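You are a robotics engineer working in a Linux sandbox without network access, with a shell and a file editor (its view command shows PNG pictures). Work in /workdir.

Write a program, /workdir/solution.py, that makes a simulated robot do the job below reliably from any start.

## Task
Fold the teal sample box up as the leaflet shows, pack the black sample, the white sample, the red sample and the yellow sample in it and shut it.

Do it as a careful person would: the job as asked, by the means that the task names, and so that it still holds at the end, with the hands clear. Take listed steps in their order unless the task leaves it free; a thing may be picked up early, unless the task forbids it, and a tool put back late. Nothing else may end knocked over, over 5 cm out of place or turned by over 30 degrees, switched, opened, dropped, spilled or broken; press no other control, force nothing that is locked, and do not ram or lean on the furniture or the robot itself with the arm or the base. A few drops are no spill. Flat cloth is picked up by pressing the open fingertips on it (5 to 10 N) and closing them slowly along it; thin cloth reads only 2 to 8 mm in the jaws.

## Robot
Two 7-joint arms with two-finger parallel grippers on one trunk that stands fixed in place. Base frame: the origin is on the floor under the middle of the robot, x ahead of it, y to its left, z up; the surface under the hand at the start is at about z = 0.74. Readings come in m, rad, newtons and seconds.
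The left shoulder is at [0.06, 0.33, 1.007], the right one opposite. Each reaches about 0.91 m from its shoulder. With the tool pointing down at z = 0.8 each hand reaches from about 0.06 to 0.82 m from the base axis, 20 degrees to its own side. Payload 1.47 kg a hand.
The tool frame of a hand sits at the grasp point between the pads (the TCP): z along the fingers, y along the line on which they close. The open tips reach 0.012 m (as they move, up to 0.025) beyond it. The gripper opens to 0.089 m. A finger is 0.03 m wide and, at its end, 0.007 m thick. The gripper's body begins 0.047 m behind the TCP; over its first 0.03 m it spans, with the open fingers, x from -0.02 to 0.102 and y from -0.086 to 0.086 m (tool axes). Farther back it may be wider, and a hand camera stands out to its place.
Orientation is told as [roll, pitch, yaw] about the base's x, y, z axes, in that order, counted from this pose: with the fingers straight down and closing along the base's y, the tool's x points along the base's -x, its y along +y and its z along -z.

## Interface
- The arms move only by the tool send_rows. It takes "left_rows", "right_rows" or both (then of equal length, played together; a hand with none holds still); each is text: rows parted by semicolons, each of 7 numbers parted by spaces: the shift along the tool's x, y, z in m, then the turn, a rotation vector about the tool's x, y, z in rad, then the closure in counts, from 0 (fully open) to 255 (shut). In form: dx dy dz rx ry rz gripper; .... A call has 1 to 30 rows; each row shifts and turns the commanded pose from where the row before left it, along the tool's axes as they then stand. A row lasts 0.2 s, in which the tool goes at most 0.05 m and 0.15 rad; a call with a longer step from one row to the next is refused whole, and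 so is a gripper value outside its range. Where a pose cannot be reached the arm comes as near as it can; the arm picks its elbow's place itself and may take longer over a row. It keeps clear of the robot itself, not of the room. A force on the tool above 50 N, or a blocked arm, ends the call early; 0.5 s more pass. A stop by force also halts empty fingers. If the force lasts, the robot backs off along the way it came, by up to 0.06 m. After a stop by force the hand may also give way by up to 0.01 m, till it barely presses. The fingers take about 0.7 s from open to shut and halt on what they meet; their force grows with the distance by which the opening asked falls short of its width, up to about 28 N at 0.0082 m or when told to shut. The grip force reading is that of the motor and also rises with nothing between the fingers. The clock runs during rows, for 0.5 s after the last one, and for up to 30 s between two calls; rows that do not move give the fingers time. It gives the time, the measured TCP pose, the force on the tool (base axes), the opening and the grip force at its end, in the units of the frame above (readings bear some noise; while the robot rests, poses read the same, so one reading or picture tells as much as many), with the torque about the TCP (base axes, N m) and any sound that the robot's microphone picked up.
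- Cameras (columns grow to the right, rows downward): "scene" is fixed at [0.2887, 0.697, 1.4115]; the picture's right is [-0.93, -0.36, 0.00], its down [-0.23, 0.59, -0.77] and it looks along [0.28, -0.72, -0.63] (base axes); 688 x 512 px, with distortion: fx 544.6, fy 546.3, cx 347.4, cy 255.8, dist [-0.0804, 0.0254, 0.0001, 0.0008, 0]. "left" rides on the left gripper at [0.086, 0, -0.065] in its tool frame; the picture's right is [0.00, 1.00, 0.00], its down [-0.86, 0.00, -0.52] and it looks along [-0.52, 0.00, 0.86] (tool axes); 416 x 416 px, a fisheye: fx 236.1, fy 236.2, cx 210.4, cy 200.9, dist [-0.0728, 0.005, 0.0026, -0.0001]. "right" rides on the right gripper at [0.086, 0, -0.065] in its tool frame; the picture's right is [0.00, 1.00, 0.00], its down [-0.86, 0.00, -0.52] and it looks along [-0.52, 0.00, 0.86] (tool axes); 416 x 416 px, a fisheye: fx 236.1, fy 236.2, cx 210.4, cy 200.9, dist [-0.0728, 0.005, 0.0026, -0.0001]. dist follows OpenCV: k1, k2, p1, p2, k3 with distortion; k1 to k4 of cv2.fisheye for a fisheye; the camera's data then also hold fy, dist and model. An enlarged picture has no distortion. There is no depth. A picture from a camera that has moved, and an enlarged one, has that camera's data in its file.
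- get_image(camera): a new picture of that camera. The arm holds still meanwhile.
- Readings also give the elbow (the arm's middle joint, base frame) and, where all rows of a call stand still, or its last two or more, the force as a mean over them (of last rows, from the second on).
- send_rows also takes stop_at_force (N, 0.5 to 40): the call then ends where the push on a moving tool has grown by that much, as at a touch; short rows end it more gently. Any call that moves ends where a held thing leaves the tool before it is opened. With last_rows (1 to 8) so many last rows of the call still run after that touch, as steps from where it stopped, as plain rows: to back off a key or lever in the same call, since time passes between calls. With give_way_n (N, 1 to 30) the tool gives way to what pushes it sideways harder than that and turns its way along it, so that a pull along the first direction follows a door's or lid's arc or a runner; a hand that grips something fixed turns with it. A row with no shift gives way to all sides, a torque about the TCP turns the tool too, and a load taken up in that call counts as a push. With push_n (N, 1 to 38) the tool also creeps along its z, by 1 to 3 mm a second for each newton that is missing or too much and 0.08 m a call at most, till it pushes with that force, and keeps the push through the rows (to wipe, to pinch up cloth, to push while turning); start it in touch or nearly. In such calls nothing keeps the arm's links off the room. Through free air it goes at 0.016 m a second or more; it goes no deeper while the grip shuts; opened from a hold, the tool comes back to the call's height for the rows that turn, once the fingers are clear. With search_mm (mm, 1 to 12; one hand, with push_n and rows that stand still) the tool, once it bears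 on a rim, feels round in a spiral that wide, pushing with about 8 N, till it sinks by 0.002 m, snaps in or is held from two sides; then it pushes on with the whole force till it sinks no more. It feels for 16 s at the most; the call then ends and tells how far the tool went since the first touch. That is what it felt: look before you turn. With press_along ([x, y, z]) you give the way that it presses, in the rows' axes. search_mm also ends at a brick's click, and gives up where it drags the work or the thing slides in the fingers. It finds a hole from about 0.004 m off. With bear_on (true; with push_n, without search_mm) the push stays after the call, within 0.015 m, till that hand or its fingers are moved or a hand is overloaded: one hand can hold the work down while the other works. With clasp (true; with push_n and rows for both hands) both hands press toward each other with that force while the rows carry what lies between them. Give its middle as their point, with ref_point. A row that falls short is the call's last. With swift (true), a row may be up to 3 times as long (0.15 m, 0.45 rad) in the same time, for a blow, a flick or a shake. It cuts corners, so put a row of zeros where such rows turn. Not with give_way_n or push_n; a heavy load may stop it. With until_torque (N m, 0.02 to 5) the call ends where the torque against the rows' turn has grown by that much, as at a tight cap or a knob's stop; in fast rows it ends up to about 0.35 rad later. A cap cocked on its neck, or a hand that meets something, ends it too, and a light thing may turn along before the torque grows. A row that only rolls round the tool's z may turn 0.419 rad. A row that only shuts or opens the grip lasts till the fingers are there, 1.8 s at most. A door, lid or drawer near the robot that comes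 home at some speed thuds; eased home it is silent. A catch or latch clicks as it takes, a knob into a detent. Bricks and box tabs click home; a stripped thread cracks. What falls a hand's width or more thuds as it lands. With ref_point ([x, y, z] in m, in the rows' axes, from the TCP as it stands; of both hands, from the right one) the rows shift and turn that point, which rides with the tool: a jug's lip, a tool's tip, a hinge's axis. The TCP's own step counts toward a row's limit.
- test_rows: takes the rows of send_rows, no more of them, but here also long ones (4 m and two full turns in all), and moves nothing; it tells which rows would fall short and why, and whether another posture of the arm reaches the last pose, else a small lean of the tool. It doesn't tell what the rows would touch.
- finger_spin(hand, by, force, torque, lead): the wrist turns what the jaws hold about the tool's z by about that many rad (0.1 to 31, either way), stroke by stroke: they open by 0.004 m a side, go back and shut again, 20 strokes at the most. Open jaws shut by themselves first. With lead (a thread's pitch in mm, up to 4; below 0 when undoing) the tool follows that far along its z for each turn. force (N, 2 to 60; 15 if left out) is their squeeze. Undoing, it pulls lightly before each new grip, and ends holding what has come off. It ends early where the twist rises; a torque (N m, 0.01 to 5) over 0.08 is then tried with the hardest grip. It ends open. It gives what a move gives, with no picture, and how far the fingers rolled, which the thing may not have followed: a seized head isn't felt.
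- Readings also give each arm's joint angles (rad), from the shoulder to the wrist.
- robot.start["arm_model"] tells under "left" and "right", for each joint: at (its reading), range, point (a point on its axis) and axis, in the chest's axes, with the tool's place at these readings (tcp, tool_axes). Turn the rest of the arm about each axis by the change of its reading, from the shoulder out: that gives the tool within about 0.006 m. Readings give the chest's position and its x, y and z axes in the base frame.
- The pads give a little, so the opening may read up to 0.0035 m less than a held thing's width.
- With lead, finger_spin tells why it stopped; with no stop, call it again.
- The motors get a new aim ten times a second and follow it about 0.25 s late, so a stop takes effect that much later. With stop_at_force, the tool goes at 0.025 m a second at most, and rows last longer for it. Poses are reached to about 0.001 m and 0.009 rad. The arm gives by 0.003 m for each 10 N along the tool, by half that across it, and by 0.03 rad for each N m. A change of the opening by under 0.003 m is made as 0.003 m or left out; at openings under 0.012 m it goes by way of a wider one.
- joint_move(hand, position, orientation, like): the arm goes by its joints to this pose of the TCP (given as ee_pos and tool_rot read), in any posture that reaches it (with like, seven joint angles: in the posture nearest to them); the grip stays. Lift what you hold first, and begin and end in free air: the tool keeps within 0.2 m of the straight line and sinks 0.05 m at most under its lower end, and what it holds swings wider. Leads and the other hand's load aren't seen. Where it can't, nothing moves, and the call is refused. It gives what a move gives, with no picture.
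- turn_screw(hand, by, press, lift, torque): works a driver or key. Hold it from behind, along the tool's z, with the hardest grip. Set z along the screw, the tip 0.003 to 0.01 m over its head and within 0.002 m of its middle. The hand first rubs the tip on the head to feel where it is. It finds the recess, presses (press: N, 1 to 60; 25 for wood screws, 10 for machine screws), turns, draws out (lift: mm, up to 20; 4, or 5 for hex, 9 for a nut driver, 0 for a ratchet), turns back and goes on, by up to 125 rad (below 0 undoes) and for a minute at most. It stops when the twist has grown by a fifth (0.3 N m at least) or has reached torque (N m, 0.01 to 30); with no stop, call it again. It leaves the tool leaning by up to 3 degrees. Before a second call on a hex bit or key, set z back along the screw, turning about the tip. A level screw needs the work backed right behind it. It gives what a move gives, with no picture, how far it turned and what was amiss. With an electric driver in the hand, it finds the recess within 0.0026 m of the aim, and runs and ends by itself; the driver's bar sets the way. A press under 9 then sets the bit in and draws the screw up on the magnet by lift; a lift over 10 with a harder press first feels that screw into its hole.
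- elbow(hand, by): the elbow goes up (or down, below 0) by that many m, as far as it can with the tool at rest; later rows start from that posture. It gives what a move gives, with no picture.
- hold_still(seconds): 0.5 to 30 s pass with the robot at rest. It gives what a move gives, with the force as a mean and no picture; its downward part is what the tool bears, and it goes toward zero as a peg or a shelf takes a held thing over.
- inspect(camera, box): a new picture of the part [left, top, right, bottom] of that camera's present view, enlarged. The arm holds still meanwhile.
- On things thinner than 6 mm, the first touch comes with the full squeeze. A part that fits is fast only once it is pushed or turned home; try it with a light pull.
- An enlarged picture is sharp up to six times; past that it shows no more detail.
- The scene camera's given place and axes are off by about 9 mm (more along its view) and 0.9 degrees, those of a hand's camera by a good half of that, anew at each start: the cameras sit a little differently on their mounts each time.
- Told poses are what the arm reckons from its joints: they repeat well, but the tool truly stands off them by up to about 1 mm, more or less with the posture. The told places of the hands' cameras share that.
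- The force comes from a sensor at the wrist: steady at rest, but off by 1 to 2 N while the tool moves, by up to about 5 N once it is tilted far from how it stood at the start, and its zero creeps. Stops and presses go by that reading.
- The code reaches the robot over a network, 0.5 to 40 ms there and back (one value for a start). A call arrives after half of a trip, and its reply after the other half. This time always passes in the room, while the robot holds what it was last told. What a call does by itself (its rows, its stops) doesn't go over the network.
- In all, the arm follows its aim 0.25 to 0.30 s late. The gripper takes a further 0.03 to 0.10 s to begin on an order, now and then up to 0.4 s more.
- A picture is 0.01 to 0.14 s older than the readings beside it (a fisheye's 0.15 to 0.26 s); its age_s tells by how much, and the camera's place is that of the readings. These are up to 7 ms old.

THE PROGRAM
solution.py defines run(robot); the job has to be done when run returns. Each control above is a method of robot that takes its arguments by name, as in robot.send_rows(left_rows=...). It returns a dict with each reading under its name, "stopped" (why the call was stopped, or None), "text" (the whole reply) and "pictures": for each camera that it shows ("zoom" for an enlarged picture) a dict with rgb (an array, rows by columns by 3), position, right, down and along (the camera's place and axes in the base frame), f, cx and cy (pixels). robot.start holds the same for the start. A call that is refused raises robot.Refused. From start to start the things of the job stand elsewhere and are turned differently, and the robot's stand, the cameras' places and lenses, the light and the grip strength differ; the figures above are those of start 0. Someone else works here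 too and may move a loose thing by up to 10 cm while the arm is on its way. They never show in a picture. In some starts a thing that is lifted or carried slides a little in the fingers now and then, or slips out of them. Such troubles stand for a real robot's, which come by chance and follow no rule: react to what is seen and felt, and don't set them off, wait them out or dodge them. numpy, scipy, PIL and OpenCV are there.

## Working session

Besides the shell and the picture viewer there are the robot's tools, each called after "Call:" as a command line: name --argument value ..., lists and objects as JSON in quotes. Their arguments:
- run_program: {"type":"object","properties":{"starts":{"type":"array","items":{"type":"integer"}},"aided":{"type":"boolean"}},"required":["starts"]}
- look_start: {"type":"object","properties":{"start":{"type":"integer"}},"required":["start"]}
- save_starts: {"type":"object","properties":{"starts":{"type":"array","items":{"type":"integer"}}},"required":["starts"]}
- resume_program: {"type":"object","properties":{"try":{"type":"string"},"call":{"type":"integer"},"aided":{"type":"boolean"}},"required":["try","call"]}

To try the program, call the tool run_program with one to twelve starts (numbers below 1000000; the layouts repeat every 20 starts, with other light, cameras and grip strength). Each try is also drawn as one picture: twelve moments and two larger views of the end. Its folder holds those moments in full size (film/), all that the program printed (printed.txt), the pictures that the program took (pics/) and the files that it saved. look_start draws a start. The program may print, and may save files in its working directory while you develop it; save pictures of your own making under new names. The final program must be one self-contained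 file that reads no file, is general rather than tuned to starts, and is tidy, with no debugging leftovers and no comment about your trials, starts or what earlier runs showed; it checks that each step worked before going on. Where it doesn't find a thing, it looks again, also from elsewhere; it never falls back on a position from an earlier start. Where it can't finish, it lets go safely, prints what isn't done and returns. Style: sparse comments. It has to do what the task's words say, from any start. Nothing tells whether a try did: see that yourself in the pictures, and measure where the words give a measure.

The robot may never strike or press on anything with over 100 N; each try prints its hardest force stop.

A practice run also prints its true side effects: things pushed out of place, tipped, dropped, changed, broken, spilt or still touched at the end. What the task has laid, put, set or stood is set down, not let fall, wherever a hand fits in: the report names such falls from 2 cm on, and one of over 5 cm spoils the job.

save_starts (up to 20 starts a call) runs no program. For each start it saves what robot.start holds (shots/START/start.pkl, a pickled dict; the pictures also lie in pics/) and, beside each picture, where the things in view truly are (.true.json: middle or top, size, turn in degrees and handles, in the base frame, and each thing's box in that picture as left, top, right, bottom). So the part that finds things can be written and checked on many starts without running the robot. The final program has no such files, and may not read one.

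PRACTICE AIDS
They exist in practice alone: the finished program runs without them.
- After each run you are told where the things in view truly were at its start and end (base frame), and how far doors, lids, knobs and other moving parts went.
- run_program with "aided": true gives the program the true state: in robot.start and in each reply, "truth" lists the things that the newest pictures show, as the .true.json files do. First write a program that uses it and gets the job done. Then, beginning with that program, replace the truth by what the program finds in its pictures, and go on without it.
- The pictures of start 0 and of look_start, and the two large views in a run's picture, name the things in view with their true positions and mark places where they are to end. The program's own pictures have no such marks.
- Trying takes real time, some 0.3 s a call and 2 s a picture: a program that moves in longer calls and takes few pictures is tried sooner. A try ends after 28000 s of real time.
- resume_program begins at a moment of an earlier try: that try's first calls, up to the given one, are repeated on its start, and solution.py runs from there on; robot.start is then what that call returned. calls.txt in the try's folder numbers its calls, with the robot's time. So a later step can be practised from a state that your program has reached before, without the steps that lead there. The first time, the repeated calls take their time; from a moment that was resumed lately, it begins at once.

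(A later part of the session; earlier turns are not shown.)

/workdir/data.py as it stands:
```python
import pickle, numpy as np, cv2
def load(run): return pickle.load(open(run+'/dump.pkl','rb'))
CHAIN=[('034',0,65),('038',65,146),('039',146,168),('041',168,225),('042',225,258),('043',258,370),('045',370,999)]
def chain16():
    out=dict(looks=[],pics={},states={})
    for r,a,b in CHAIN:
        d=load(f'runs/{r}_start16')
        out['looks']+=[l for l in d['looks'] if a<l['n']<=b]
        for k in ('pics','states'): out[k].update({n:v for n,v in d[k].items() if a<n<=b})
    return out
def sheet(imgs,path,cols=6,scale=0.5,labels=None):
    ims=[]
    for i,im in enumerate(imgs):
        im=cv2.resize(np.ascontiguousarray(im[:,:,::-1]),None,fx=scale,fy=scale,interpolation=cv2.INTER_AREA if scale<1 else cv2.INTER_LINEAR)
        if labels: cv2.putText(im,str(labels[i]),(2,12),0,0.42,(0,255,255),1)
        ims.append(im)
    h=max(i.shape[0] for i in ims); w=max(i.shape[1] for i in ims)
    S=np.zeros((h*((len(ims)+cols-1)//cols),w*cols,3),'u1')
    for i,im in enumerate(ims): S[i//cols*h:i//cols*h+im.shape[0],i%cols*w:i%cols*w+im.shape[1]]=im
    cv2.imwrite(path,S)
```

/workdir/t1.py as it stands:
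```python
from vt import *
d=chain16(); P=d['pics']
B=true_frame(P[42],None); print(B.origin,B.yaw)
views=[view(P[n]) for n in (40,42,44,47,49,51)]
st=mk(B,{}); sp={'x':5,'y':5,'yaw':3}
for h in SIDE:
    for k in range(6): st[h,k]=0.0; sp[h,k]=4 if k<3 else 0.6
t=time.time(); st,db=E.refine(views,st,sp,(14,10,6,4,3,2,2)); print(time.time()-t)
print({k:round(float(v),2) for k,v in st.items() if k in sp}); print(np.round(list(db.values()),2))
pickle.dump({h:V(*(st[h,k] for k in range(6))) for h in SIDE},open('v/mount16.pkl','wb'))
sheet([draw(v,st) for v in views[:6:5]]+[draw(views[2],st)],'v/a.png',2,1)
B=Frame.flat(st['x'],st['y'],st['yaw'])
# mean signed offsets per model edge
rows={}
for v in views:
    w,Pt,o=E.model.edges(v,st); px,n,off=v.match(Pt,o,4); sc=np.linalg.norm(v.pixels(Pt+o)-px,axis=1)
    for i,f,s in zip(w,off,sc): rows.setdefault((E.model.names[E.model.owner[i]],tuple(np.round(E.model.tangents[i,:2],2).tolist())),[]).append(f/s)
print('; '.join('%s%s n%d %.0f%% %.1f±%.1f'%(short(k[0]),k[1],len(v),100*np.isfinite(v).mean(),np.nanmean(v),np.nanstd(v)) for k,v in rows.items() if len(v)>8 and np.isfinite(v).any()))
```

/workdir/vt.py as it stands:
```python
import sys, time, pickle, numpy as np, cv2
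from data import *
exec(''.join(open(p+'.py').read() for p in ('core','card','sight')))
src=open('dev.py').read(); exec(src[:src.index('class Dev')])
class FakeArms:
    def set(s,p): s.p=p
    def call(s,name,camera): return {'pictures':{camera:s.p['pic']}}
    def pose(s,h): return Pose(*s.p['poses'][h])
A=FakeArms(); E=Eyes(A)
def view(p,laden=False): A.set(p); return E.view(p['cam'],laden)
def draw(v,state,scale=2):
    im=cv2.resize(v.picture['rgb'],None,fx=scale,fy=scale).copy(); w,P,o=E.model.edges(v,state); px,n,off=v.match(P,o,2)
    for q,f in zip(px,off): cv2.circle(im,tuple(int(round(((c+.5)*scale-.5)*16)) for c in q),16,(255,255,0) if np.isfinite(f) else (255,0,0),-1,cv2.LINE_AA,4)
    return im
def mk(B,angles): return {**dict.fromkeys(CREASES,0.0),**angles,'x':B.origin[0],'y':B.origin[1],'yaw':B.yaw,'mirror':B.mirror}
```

View /workdir/v/a.png

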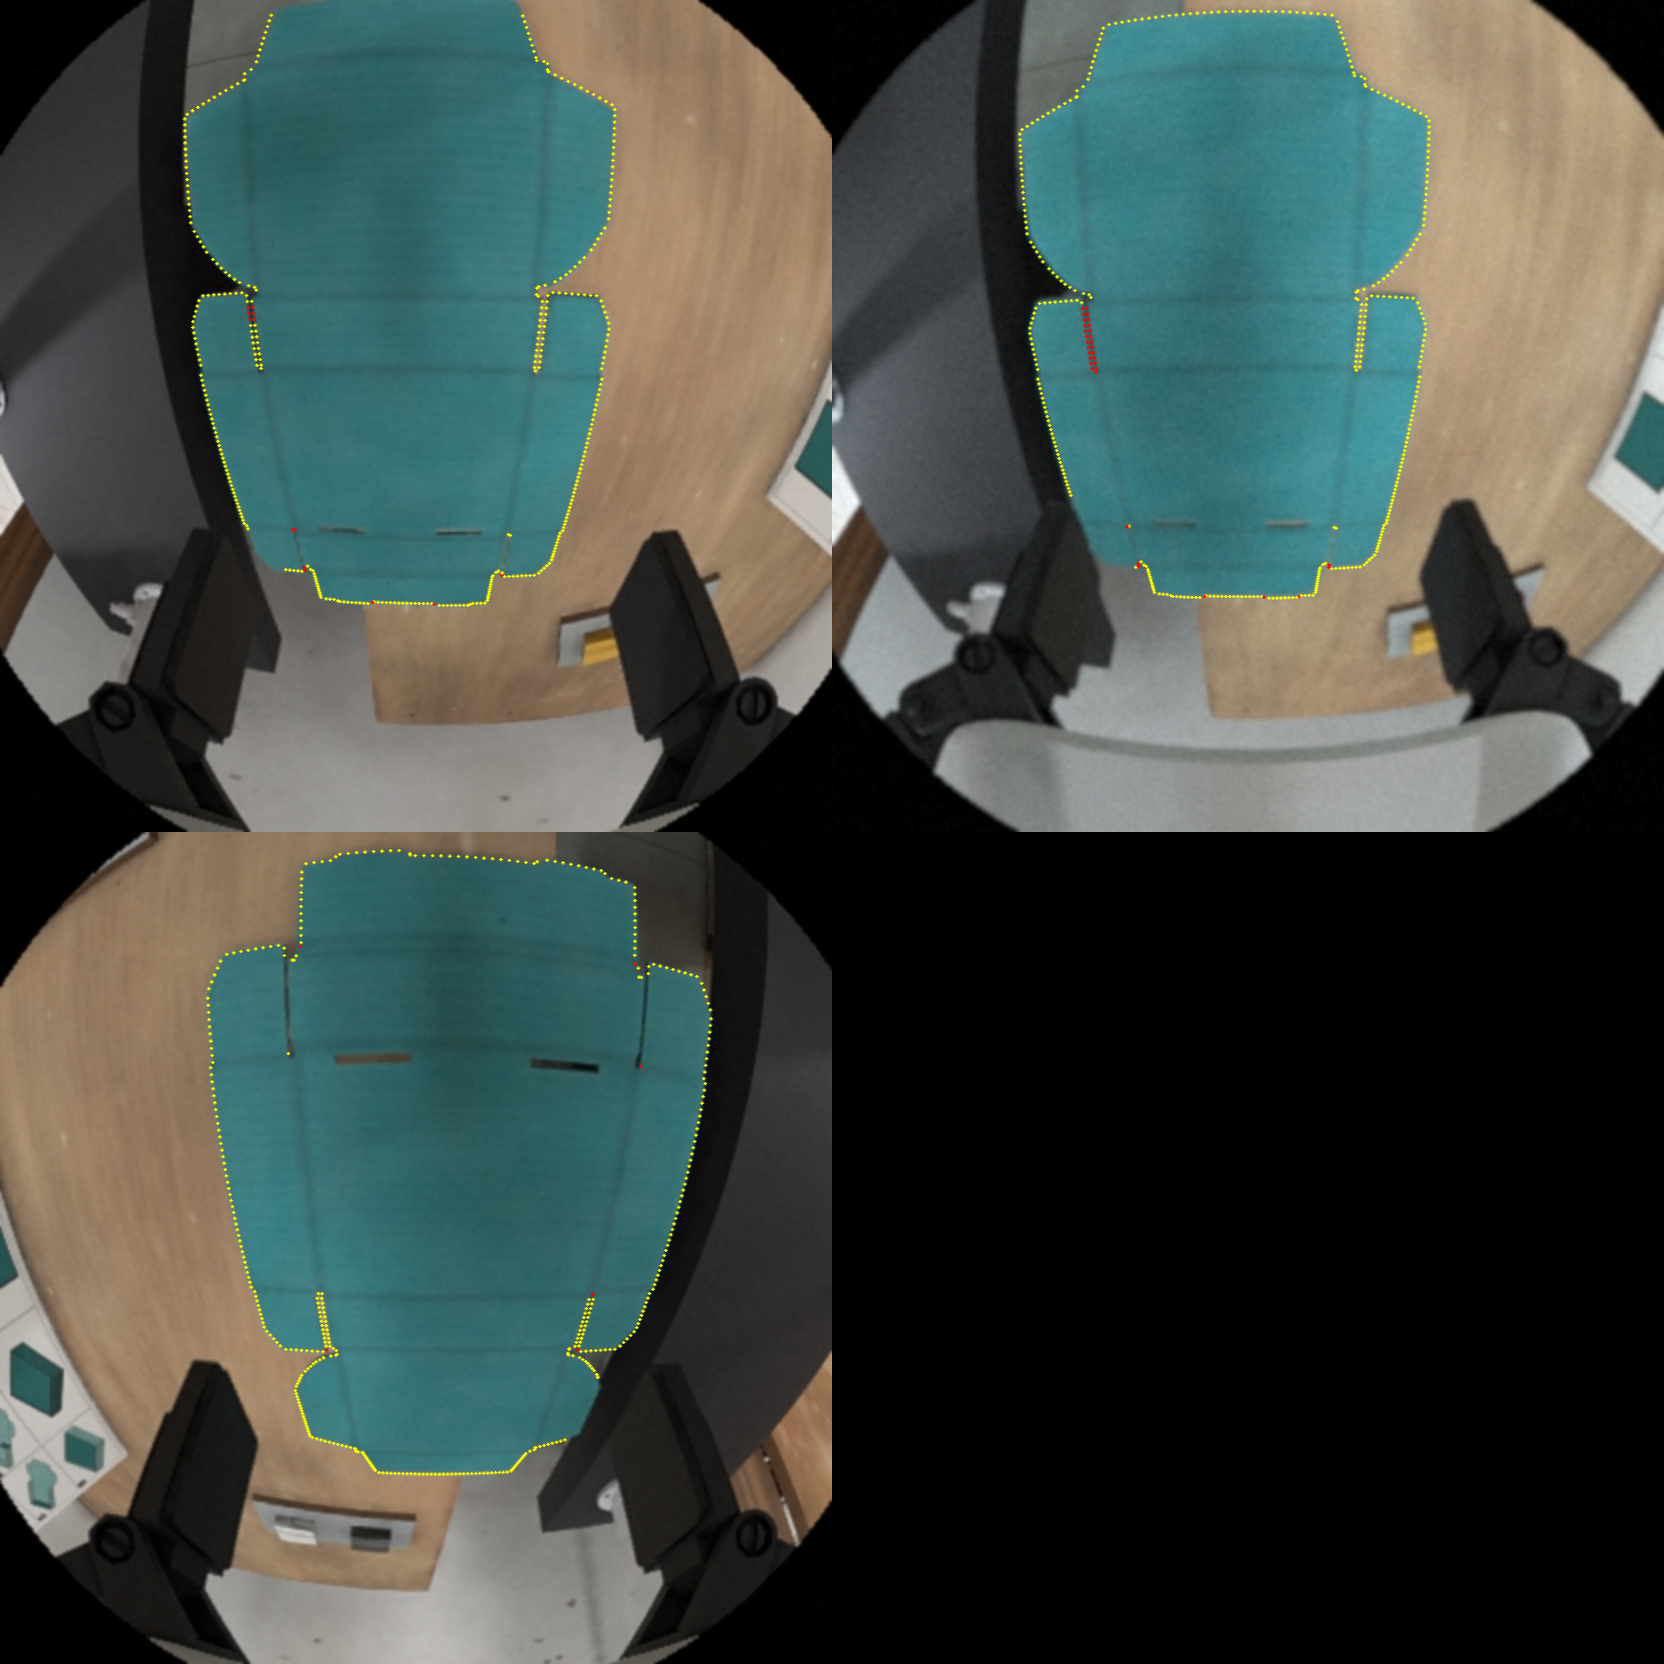

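```bash
cd /workdir && ls && wc -l core.py card.py sight.py job.py devtruth.py dev.py mk.py data.py vt.py t1.py && cat core.py
```

```text
cam.py
card.py
core.py
data.py
dev.py
devtruth.py
e1.py
e10.py
e11.py
e12.py
e13.py
e14.py
e15.py
e16.py
e17.py
e18.py
e19.py
e2.py
e20.py
e3.py
e4.py
e5.py
e6.py
e7.py
e8.py
e9.py
geo.py
job.py
lib0.py
lib1.py
mk.py
mont.py
pics
prim.py
runs
shots
sight.py
solution.py
start0
t1.py
v
vt.py
x1.py
x2.py
  256 core.py
   99 card.py
  159 sight.py
  518 job.py
   23 devtruth.py
   62 dev.py
   10 mk.py
   20 data.py
   15 vt.py
   18 t1.py
 1180 total
"""Fold a roll-end mailer box, pack four samples in it and shut it. Lengths are in mm, angles in degrees."""
from collections import namedtuple

import cv2
import numpy as np
from scipy.spatial.transform import Rotation

X, Y, UP = np.eye(3)
TABLE = 740.0
DOWN = np.diag([-1.0, 1.0, -1.0])
SIDE = {'left': 1, 'right': -1}
OTHER = {'left': 'right', 'right': 'left'}
OPEN = 88.0


class Trouble(Exception):
    pass


class Slipped(Trouble):
    pass


def V(*a):
    return np.array(a, float)


def sin(a):
    return np.sin(np.radians(a))


def cos(a):
    return np.cos(np.radians(a))


def heading(v):
    return np.degrees(np.arctan2(v[1], v[0]))


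def wrap(a, period=360):
    return (a + period / 2) % period - period / 2


def rot(axis, a):
    return Rotation.from_rotvec(np.asarray(axis, float) * np.radians(a)).as_matrix()


def rz(a):
    return rot(UP, a)


def lean(toward, a):
    return rot(np.cross(UP, toward), a)


def camera_toward(d):
    return rz(heading(-d))


def overhang(opening):
    """How far the fingertips reach beyond the TCP."""
    return np.sqrt(55.0 ** 2 - (opening / 2 - 9.0) ** 2) - 30.04


class Pose(namedtuple('Pose', 'p R opening')):
    def moved(self, d):
        return self._replace(p=self.p + d)

    def turned(self, about, R):
        return Pose(about + R @ (self.p - about), R @ self.R, self.opening)

    def opened(self, opening):
        return self._replace(opening=opening)

    def above(self, height):
        return self.moved(UP * max(0, TABLE + height + overhang(self.opening) - self.p[2]))


class Frame:
    """A frame on the table, mirrored where the lid lies to the robot's right."""

    def __init__(self, origin, R):
        self.origin, self.R = np.asarray(origin, float), R
        self.mirror = 1 if np.linalg.det(R) > 0 else -1
        self.yaw = heading(R[:, 0])

    @staticmethod
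    def flat(x, y, yaw=0.0, mirror=1):
        return Frame((x, y, TABLE), rz(yaw) @ np.diag([1.0, mirror, 1.0]))

    def world(self, q):
        return self.origin + np.asarray(q, float) @ self.R.T

    def local(self, p):
        return (np.asarray(p, float) - self.origin) @ self.R

    def turned(self, about, R):
        return Frame(about + R @ (self.origin - about), R @ self.R)

    def tip(self, q, Q, opening=0.0, finger=None):
        """Pose with the fingertips' middle at q, or else the pad's end of the finger that lies toward `finger`."""
        T = Q @ DOWN
        q = np.asarray(q, float) - T[:, 2] * overhang(opening)
        if finger is not None:
            q = q - np.sign(T[:, 1] @ finger) * T[:, 1] * opening / 2
        return Pose(self.world(q), self.R @ T @ np.diag([1.0, self.mirror, 1.0]), opening)


def shoulder(hand):
    return V(60, 330 * SIDE[hand], 1007)


def spare_reach(hand, pose):
    d = pose.p - 269 * pose.R[:, 2] - shoulder(hand)
    along = d @ pose.R[:, 2]
    return 649 - np.hypot(along, np.sqrt(d @ d - along ** 2) - 76)


def attitude(hand, pose, wrist=0.0):
    """Lean (a rotation vector) and yaw of a pose; the yaw is the one nearest to this angle of the last joint."""
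    tilt = np.cross(UP, -pose.R[:, 2])
    size = np.linalg.norm(tilt)
    tilt = tilt / max(size, 1e-9) * np.degrees(np.arctan2(size, -pose.R[2, 2]))
    middle = heading(pose.p - shoulder(hand)) + SIDE[hand] * (172 + wrist)
    return np.r_[tilt, middle + wrap(heading((rot(tilt, -1) @ pose.R @ DOWN)[:, 0]) - middle)]


class Arms:
    """Moves the hands through absolute poses."""

    def __init__(self, robot):
        self.robot = robot
        self.now = dict(robot.start)
        self.aim = {h: self.pose(h) for h in SIDE}

    def call(self, name, **arguments):
        try:
            reply = getattr(self.robot, name)(**arguments)
        except self.robot.Refused as error:
            raise Trouble(f'a call was refused: {error}')
        self.now.update(reply)
        return reply

    def pose(self, hand):
        R = Rotation.from_euler('xyz', self.now[hand + '_tool_rot']).as_matrix() @ DOWN
        return Pose(V(*self.now[hand + '_ee_pos']) * 1000, R, min(max(self.now[hand + '_grip_width'] * 1000, 0), OPEN))

    def force(self, hand):
        return V(*self.now[hand + '_ft_force'])

    def wait(self, seconds):
        self.call('hold_still', seconds=seconds)

    def path(self, hand, poses, step, turn):
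        last = self.aim[hand]
        before = attitude(hand, last, np.degrees(self.now[hand + '_joint angles'][6]))
        path = []
        for pose in poses:
            after = attitude(hand, pose)
            change = after - before
            swing = np.linalg.norm(change[:3]) + abs(change[3])
            rows = int(np.ceil(max(np.linalg.norm(pose.p - last.p) / step, swing / turn, 1e-6)))
            for f in np.arange(1, rows + 1) / rows:
                a = before + f * change
                path.append(Pose(last.p + f * (pose.p - last.p), rot(a[:3], 1) @ rz(a[3]) @ DOWN,
                                 last.opening + f * (pose.opening - last.opening)))
            last, before = pose, after
        return path

    def rows(self, hand, path):
        rows = []
        for a, b in zip([self.aim[hand]] + path, path):
            step = np.r_[a.R.T @ (b.p - a.p) / 1000, Rotation.from_matrix(a.R.T @ b.R).as_rotvec()]
            closure = int(np.clip(round((88.9 - b.opening) / 0.351), 0, 255)) if b.opening > 0.5 else 255
            rows.append(' '.join(f'{v:.6f}' for v in step) + f' {closure}')
        return '; '.join(rows)

    def go(self, hand, *poses, step=40.0, turn=7.5, touch=None, carrying=False):
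        """Go through the poses; with `touch`, stop at that force and tell whether something was met."""
        poses = list(poses)
        path = self.path(hand, poses, step, turn)
        options = {'stop_at_force': touch} if touch else {}
        while path:
            part = path[:30]
            reply = self.call('send_rows', **{hand + '_rows': self.rows(hand, part)}, **options)
            stopped = reply['stopped']
            if not stopped and 'out of reach' not in reply['text']:
                self.aim[hand], path = part[-1], path[30:]
                continue
            row = min(int(stopped.split()[3]), len(part)) if stopped and stopped.split()[3].isdigit() else 1
            self.aim[hand] = self.pose(hand).opened(part[row - 1].opening)
            if not stopped:
                raise Trouble(f'the {hand} hand cannot reach a pose')
            self.restore(OTHER[hand])
            if 'as much as was asked' in stopped:
                return True
            if 'left the tool' not in stopped:
                raise Trouble(stopped)
            if carrying:
                raise Slipped('a sample slipped out of the fingers')
            path = self.path(hand, path[row - 1:], step * 1.1, turn * 1.1)
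        return False

    def restore(self, hand):
        """A stop sets both hands' aims to where they stand; bring back the push of one that was holding."""
        wanted = self.aim[hand]
        self.aim[hand] = self.pose(hand).opened(wanted.opening)
        if np.linalg.norm(wanted.p - self.aim[hand].p) > 2.5:
            self.go(hand, wanted, step=2)

    def shift(self, hand, d, **options):
        return self.go(hand, self.aim[hand].moved(d), **options)

    def grip(self, hand, opening):
        self.go(hand, self.aim[hand].opened(opening))

    def feel(self, hand, pose, step=5.0, limit=6):
        """Go slowly to a pose whose way has to be free."""
        if self.go(hand, pose, step=step, touch=limit):
            raise Trouble(f'the {hand} hand met something on its way')

    def travel(self, hand, *poses, height, **options):
        way = [self.aim[hand].above(height)] + [pose.above(height) for pose in poses]
        self.go(hand, *way, poses[-1], **options)
        if np.linalg.norm(self.pose(hand).p - self.aim[hand].p) > 4:
            self.aim[hand] = self.pose(hand).opened(poses[-1].opening)
            self.go(hand, poses[-1], **options)

    def settle(self, hand, pose):
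        """Make up for the arm's giving way under load."""
        for _ in range(2):
            self.shift(hand, np.clip(pose.p - self.pose(hand).p, -4, 4), step=2)

    def press(self, hand, pose, newtons):
        self.feel(hand, pose.moved(12 * UP))
        self.wait(0.5)
        zero = self.force(hand)[2]
        if not self.go(hand, pose.moved(-6 * UP), step=1.5, touch=3):
            raise Trouble(f'the {hand} hand found nothing to press on')
        self.keep_pressing(hand, zero + newtons)
        return zero

    def keep_pressing(self, hand, reading):
        for _ in range(5):
            missing = reading - self.force(hand)[2]
            if abs(missing) < 1.5:
                break
            self.shift(hand, -UP * np.clip(missing / 3.3, -3, 3), step=1.5)



    def rub(self, hand, pose, reading):
        """Move over the table to a pose in short steps, keeping the downward push."""
        for part in self.path(hand, [pose], 8, 2):
            height = self.aim[hand].p[2] - np.clip((reading - self.force(hand)[2]) / 4, -3, 3)
            self.go(hand, part._replace(p=V(*part.p[:2], height)), step=5)
```

```bash
cd /workdir && cat card.py sight.py
```

```text
ENDS = {'near': -1, 'far': 1}
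Panel = namedtuple('Panel', 'parent hinge direction outline')


def band(y0, y1, half0, half1=None):
    return [(-half0, y0), (half0, y0), (half1 or half0, y1), (-(half1 or half0), y1)]


def blank():
    """The panels in the flat blank's frame: origin in the base's middle, y toward the lid, x away from the robot."""
    panels = {'base': Panel(None, (0, 76.5), -Y, band(76.5, -76.5, 86.3)),
              'front wall': Panel('base', (0, -76.5), -Y, band(-76.5, -124.5, 88)),
              'wall top': Panel('front wall', (0, -124.5), -Y, band(-124.5, -131.3, 84)),
              'inner wall': Panel('wall top', (0, -131.3), -Y, band(-131.3, -178, 81.5)),
              'back wall': Panel(None, (0, 76.5), Y, band(76.5, 124.6, 87)),
              'lid': Panel('back wall', (0, 124.6), Y, band(124.6, 267.7, 83)),
              'flap': Panel('lid', (0, 267.7), Y, band(267.7, 309, 77, 66.5))}
    for end, s in ENDS.items():
        for name, parent, hinge, direction, outline in (
                ('side', 'base', (86.3, 0), s * X, [(86.3, -74.5), (134.7, -74.5), (134.7, 74.5), (86.3, 74.5)]),
                ('front ear', end + ' side', (0, -73.2), -Y, [(90, -73.2), (133, -73.2), (133, -114.5), (123, -133.5), (90, -133.5)]),
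                ('back ear', end + ' side', (0, 73.2), Y, [(90, 73.2), (133, 73.2), (133, 109.5), (123, 128.5), (90, 128.5)]),
                ('wing', 'lid', (82, 0), s * X, [(82, 131), (92, 134), (101, 141), (113, 155), (123, 175), (123, 247), (82, 262)]),
                ('tab', 'inner wall', (0, -178), -Y, [(30, -178), (65, -178), (65, -181.3), (30, -181.3)])):
            panels[f'{end} {name}'] = Panel(parent, (s * hinge[0], hinge[1]), direction, [(s * x, y) for x, y in outline])
    return panels


class Card:
    """The blank as slabs of 3 mm card, teal on their faces and plain on their cut edges."""

    def __init__(self):
        self.panels = blank()
        self.names = list(self.panels)
        self.planes = np.tile(V(0, 0, 1, 3), (len(self.names), 9, 1))
        self.planes[:, 1] = 0, 0, -1, 0
        self.teal = np.ones((len(self.names), 9), bool)
        points = []
        for i, panel in enumerate(self.panels.values()):
            corners = np.c_[panel.outline, np.zeros(len(panel.outline))]
            for k, (a, b) in enumerate(zip(corners, np.roll(corners, -1, 0)), 2):
                length = np.linalg.norm(b - a)
                along = (b - a) / length
                out = np.cross(along, UP) * np.sign(np.cross(along, UP) @ (a - corners.mean(0)))
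                self.planes[i, k] = *out, out @ a
                self.teal[i, k] = self.covers((a + b) / 2 + 0.5 * out)
                points += [(i, *(a + d * along + z * UP), *along) for d in np.arange(2, length - 1, 4) for z in (0, 3)]
        points = np.array(points)
        self.owner, self.points, self.tangents = points[:, 0].astype(int), points[:, 1:4], points[:, 4:]

    def covers(self, q):
        return any(cv2.pointPolygonTest(np.float32(p.outline), (q[0], q[1]), False) > 0 for p in self.panels.values())

    def family(self, names):
        """Which panels move with these creases."""
        moved = set(names)
        for name, panel in self.panels.items():
            if panel.parent in moved:
                moved.add(name)
        return np.array([name in moved for name in self.names])

    def placed(self, state):
        box = Frame.flat(state['x'], state['y'], state['yaw'], state['mirror'])
        frames = {None: (box.R, box.origin)}
        for name, panel in self.panels.items():
            R, origin = frames[panel.parent]
            e, a, hinge = panel.direction, state.get(name, 0), V(*panel.hinge, 1.5)
            turn = np.eye(3) + (cos(a) - 1) * (np.outer(e, e) + np.outer(UP, UP)) + sin(a) * (np.outer(UP, e) - np.outer(e, UP))
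            frames[name] = R @ turn, origin + R @ (hinge - turn @ hinge)
        return [np.array([frames[name][k] for name in self.names]) for k in (0, 1)]

    def world(self, placed, which):
        owner = self.owner[which]
        return np.einsum('nij,nj->ni', placed[0][owner], self.points[which]) + placed[1][owner]

    def looks_teal(self, placed, eye, targets):
        normals = np.einsum('pij,pkj->pki', placed[0], self.planes[..., :3])
        room = self.planes[..., 3] + np.einsum('pki,pi->pk', normals, placed[1] - eye)
        rate = ((targets - eye) @ normals.reshape(-1, 3).T).reshape(-1, *room.shape) + 1e-12
        reach = room / rate
        entries = np.where(rate < 0, reach, -np.inf)
        entry = entries.max(2)
        entry[entry >= np.where(rate > 0, reach, np.inf).min(2)] = np.inf
        rays, first = np.arange(len(targets)), entry.argmin(1)
        return np.isfinite(entry[rays, first]) & self.teal[first, entries[rays, first].argmax(1)]

    def edges(self, view, state, wanted=None):
        """The outline points at which teal ends in this view, their places, and the way out of the teal."""
        placed = self.placed(state)
        which = np.flatnonzero(wanted[self.owner]) if wanted is not None else np.arange(len(self.owner))
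        which = which[view.sees(self.world(placed, which))]
        points = self.world(placed, which)
        across = np.cross(np.einsum('nij,nj->ni', placed[0][self.owner[which]], self.tangents[which]), points - view.p)
        across /= np.linalg.norm(across, axis=1, keepdims=True) + 1e-9
        a, b, c, d = (self.looks_teal(placed, view.p, points + k * across) for k in (-2.2, -0.2, 0.2, 2.2))
        keep = (a == b) & (b != c) & (c == d)
        return which[keep], points[keep], across[keep] * np.where(b[keep], 1, -1)[:, None]


SWING = {'base': (0, 14, 2), 'front wall': (-3, 100, 2), 'wall top': (0, 100, 3), 'inner wall': (0, 110, 3),
         'back wall': (-2, 95, 1), 'lid': (-3, 100, 1.5), 'flap': (-3, 120, 3)}
for end in ENDS:
    SWING.update({end + ' side': (-4, 125, 2.5), end + ' wing': (-4, 125, 3), end + ' front ear': (-60, 120, 2.5), end + ' back ear': (-60, 120, 2.5)})
CREASES = list(SWING)


def pick(image, pixels):
    flat = np.float32(pixels).reshape(-1, pixels.shape[-2], 2)
    return cv2.remap(image, flat, None, cv2.INTER_LINEAR).reshape(pixels.shape[:-1] + image.shape[2:])


def hand_balls(pose):
    """Balls (middle and radius) that cover a hand."""
    half, tip = pose.opening / 2, overhang(pose.opening)
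    balls = [(0, 0, -95, 60), (0, 0, -150, 62), (0, 0, -215, 62), (0, 0, -280, 62), (-45, 0, -130, 35), (55, 0, -65, 18), (86, 0, -65, 24)]
    for s in (-1, 1):
        balls += [(0, s * (half + 4), tip - 10, 18), (0, s * (half + 9), tip - 32, 21), (0, s * (half * 0.7 + 28), tip - 58, 27)]
    return [(pose.p + pose.R @ ball[:3], ball[3]) for ball in balls]


class View:
    """A picture from a hand's camera."""

    def __init__(self, hand, picture, mount, balls):
        self.hand, self.picture = hand, picture
        self.mounted(mount)
        self.balls = [(middle, radius) for middle, radius in balls if np.linalg.norm(middle - self.p) > radius + 20]
        self.rgb = cv2.GaussianBlur(np.float32(picture['rgb']), (0, 0), 0.6)
        r, g, b = self.rgb.transpose(2, 0, 1)
        self.excess = np.minimum(g, b) - r
        self.hue = self.excess / (r + g + b + 25)
        level = np.median(self.hue[self.hue > 0.1]) if (self.hue > 0.1).sum() > 200 else 0.18
        self.teal = np.clip((self.hue - level + 0.15) / 0.13, 0, 1).astype('f4')

    def mounted(self, mount):
        R = np.array([self.picture[k] for k in ('right', 'down', 'along')]).T
        self.p, self.R = V(*self.picture['position']) * 1000 + R @ mount[:3], R @ rot(mount[3:], 1)

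    def pixels(self, points):
        c, q = self.picture, (points - self.p) @ self.R
        radius = np.hypot(q[..., 0], q[..., 1]) + 1e-9
        angle = np.minimum(np.arctan2(radius, q[..., 2]), 1.5)
        scale = angle * np.polyval([*c['dist'][::-1], 1], angle ** 2) / radius
        return q[..., :2] * scale[..., None] * (c['f'], c['fy']) + (c['cx'], c['cy'])

    def sees(self, points):
        pixels, rays = self.pixels(points), points - self.p
        length = np.linalg.norm(rays, axis=-1)
        seen = (rays @ self.R[:, 2] > cos(57) * length) & (pixels > 5).all(-1) & (pixels < V(*self.rgb.shape[1::-1]) - 6).all(-1)
        for middle, radius in self.balls:
            d = middle - self.p
            nearest = np.clip(rays @ d / length, 0, length)
            seen &= d @ d - 2 * nearest * (rays @ d) / length + nearest ** 2 > radius ** 2
        return seen

    def match(self, points, outward, reach):
        """For each point its pixel, the way out of the teal there, and how far that way the teal ends (nan: nowhere)."""
        pixels = self.pixels(points)
        normals = self.pixels(points + outward) - pixels
        normals /= np.linalg.norm(normals, axis=1, keepdims=True) + 1e-9
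        if not len(points):
            return pixels, normals, np.zeros(0)
        offsets = np.arange(-reach - 2.5, reach + 2.6, 0.5)
        line = pixels[:, None] + offsets[:, None] * normals[:, None]
        teal, excess = pick(self.teal, line), pick(self.excess, line)
        step = (excess[:, 2:-6] - excess[:, 6:-2]) * (teal[:, :-8] - teal[:, 8:] > 0.35)
        inner = step[:, 1:-1]
        peaks = (inner >= step[:, :-2]) & (inner > step[:, 2:]) & (inner > 5)
        best = np.where(peaks, np.abs(offsets[5:-5]), np.inf).argmin(1)
        a, b, c = (step[np.arange(len(best)), best + k] for k in range(3))
        found = offsets[5 + best] + 0.25 * (a - c) / np.minimum(a - 2 * b + c, -1e-6)
        return pixels, normals, np.where(peaks.any(1), found, np.nan)


class Eyes:
    def __init__(self, arms):
        self.arms = arms
        self.model = Card()
        self.mount = {hand: np.zeros(6) for hand in SIDE}

    def view(self, hand, laden=False):
        picture = self.arms.call('get_image', camera=hand)['pictures'][hand]
        balls = [ball for h in SIDE for ball in hand_balls(self.arms.pose(h))]
        return View(hand, picture, self.mount[hand], balls + [(self.arms.pose(hand).p, 42)] * laden)

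    def agreement(self, view, state, wanted=None, reach=4):
        _, points, outward = self.model.edges(view, state, wanted)
        return np.nan_to_num(1 - (view.match(points, outward, reach)[2] / (reach + 0.5)) ** 2)

    def slide_into_place(self, view, state, wanted, shift, turn):
        _, points, outward = self.model.edges(view, state, wanted)
        if len(points) < 10:
            return state
        points, outward = points[::len(points) // 200 + 1], outward[::len(points) // 200 + 1]
        step = np.clip(shift / 8, 2, 5)
        teal = cv2.GaussianBlur(view.teal, (0, 0), step / 2)
        grid = np.arange(-(shift // step), shift // step + 1) * step
        moves = np.stack([*np.meshgrid(grid, grid), np.zeros((len(grid),) * 2)], -1).reshape(-1, 1, 3)
        middle, origin, best = points.mean(0), V(state['x'], state['y'], 0), (-np.inf,)
        for yaw in np.arange(-turn, turn + 0.1, step / 2):
            inner, outer = ((points + k * outward - middle) @ rz(yaw).T + middle + moves for k in (-step / 2 - 1, step / 2 + 1))
            score = (pick(teal, view.pixels(inner)) - pick(teal, view.pixels(outer))).mean(1)
            score -= 0.03 * (np.linalg.norm(moves[:, 0], axis=1) / shift + abs(yaw) / turn)
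            if score.max() > best[0]:
                best = score.max(), rz(yaw) @ (origin - middle) + middle + moves[score.argmax(), 0], yaw
        return {**state, 'x': best[1][0], 'y': best[1][1], 'yaw': state['yaw'] + best[2]}

    def swing_into_place(self, view, state, name):
        wanted, angles = self.model.family([name]), np.arange(*SWING[name])
        scores = [(self.agreement(view, {**state, name: a}, wanted) - 0.4).sum() - 0.03 * abs(a - state[name]) for a in angles]
        return {**state, name: angles[np.argmax(scores)]}

    def refine(self, views, state, spread, reaches=(5, 3, 2.5, 2)):
        """Least squares on the distances to the teal's edges; gives the state and how uncertain it is."""
        names, weights = list(spread), 1 / V(*spread.values())
        start = V(*(state[name] for name in names))

        def project(values, matches):
            trial = {**state, **dict(zip(names, values))}
            placed, out = self.model.placed(trial), []
            for view, which, normals, _ in matches:
                if (view.hand, 0) in trial:
                    view.mounted(V(*(trial[view.hand, k] for k in range(6))))
                out.append((view.pixels(self.model.world(placed, which)) * normals).sum(1))
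            return np.concatenate(out)
        values = start.copy()
        for reach in reaches:
            matches = []
            for view in views:
                which, points, outward = self.model.edges(view, state)
                pixels, normals, off = view.match(points, outward, reach)
                found = np.isfinite(off)
                matches.append((view, which[found], normals[found], ((pixels * normals).sum(1) + off)[found]))
            targets, now = np.concatenate([m[3] for m in matches]), project(values, matches)
            slopes = np.stack([project(values + 0.1 * e, matches) - now for e in np.eye(len(names))], 1) / 0.1
            change = np.zeros(len(names))
            for _ in range(4):
                trust = 0.5 / (1 + ((targets - now - slopes @ change) / (reach / 3)) ** 2)
                normal = slopes.T * trust @ slopes + np.diag(weights ** 2)
                change = np.linalg.solve(normal, slopes.T * trust @ (targets - now) + weights ** 2 * (start - values))
            values = values + change
            project(values, matches)
            state = {**state, **dict(zip(names, values))}
        return state, dict(zip(names, np.sqrt(np.diag(np.linalg.inv(normal)))))

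    def fit(self, view, state, free, shift, turn):
        """Lay the model on a picture; gives the state, its uncertainty, and the share of its edges that are there."""
        fixed = ~self.model.family(free)
        enough = len(self.model.edges(view, state, fixed)[0]) > 50
        state = self.slide_into_place(view, state, fixed if enough else None, shift, turn)
        for name in list(free) + list(free[:-1]):
            state = self.swing_into_place(view, state, name)
        spread = {'x': 5, 'y': 5, 'yaw': 3, **{name: 2 for name in CREASES if state[name]}, **{name: 15 for name in free}}
        state, doubt = self.refine([view], state, spread)
        agreement = self.agreement(view, state, reach=2)
        return state, doubt, (agreement > 0).sum() / max(len(agreement), 60)
```

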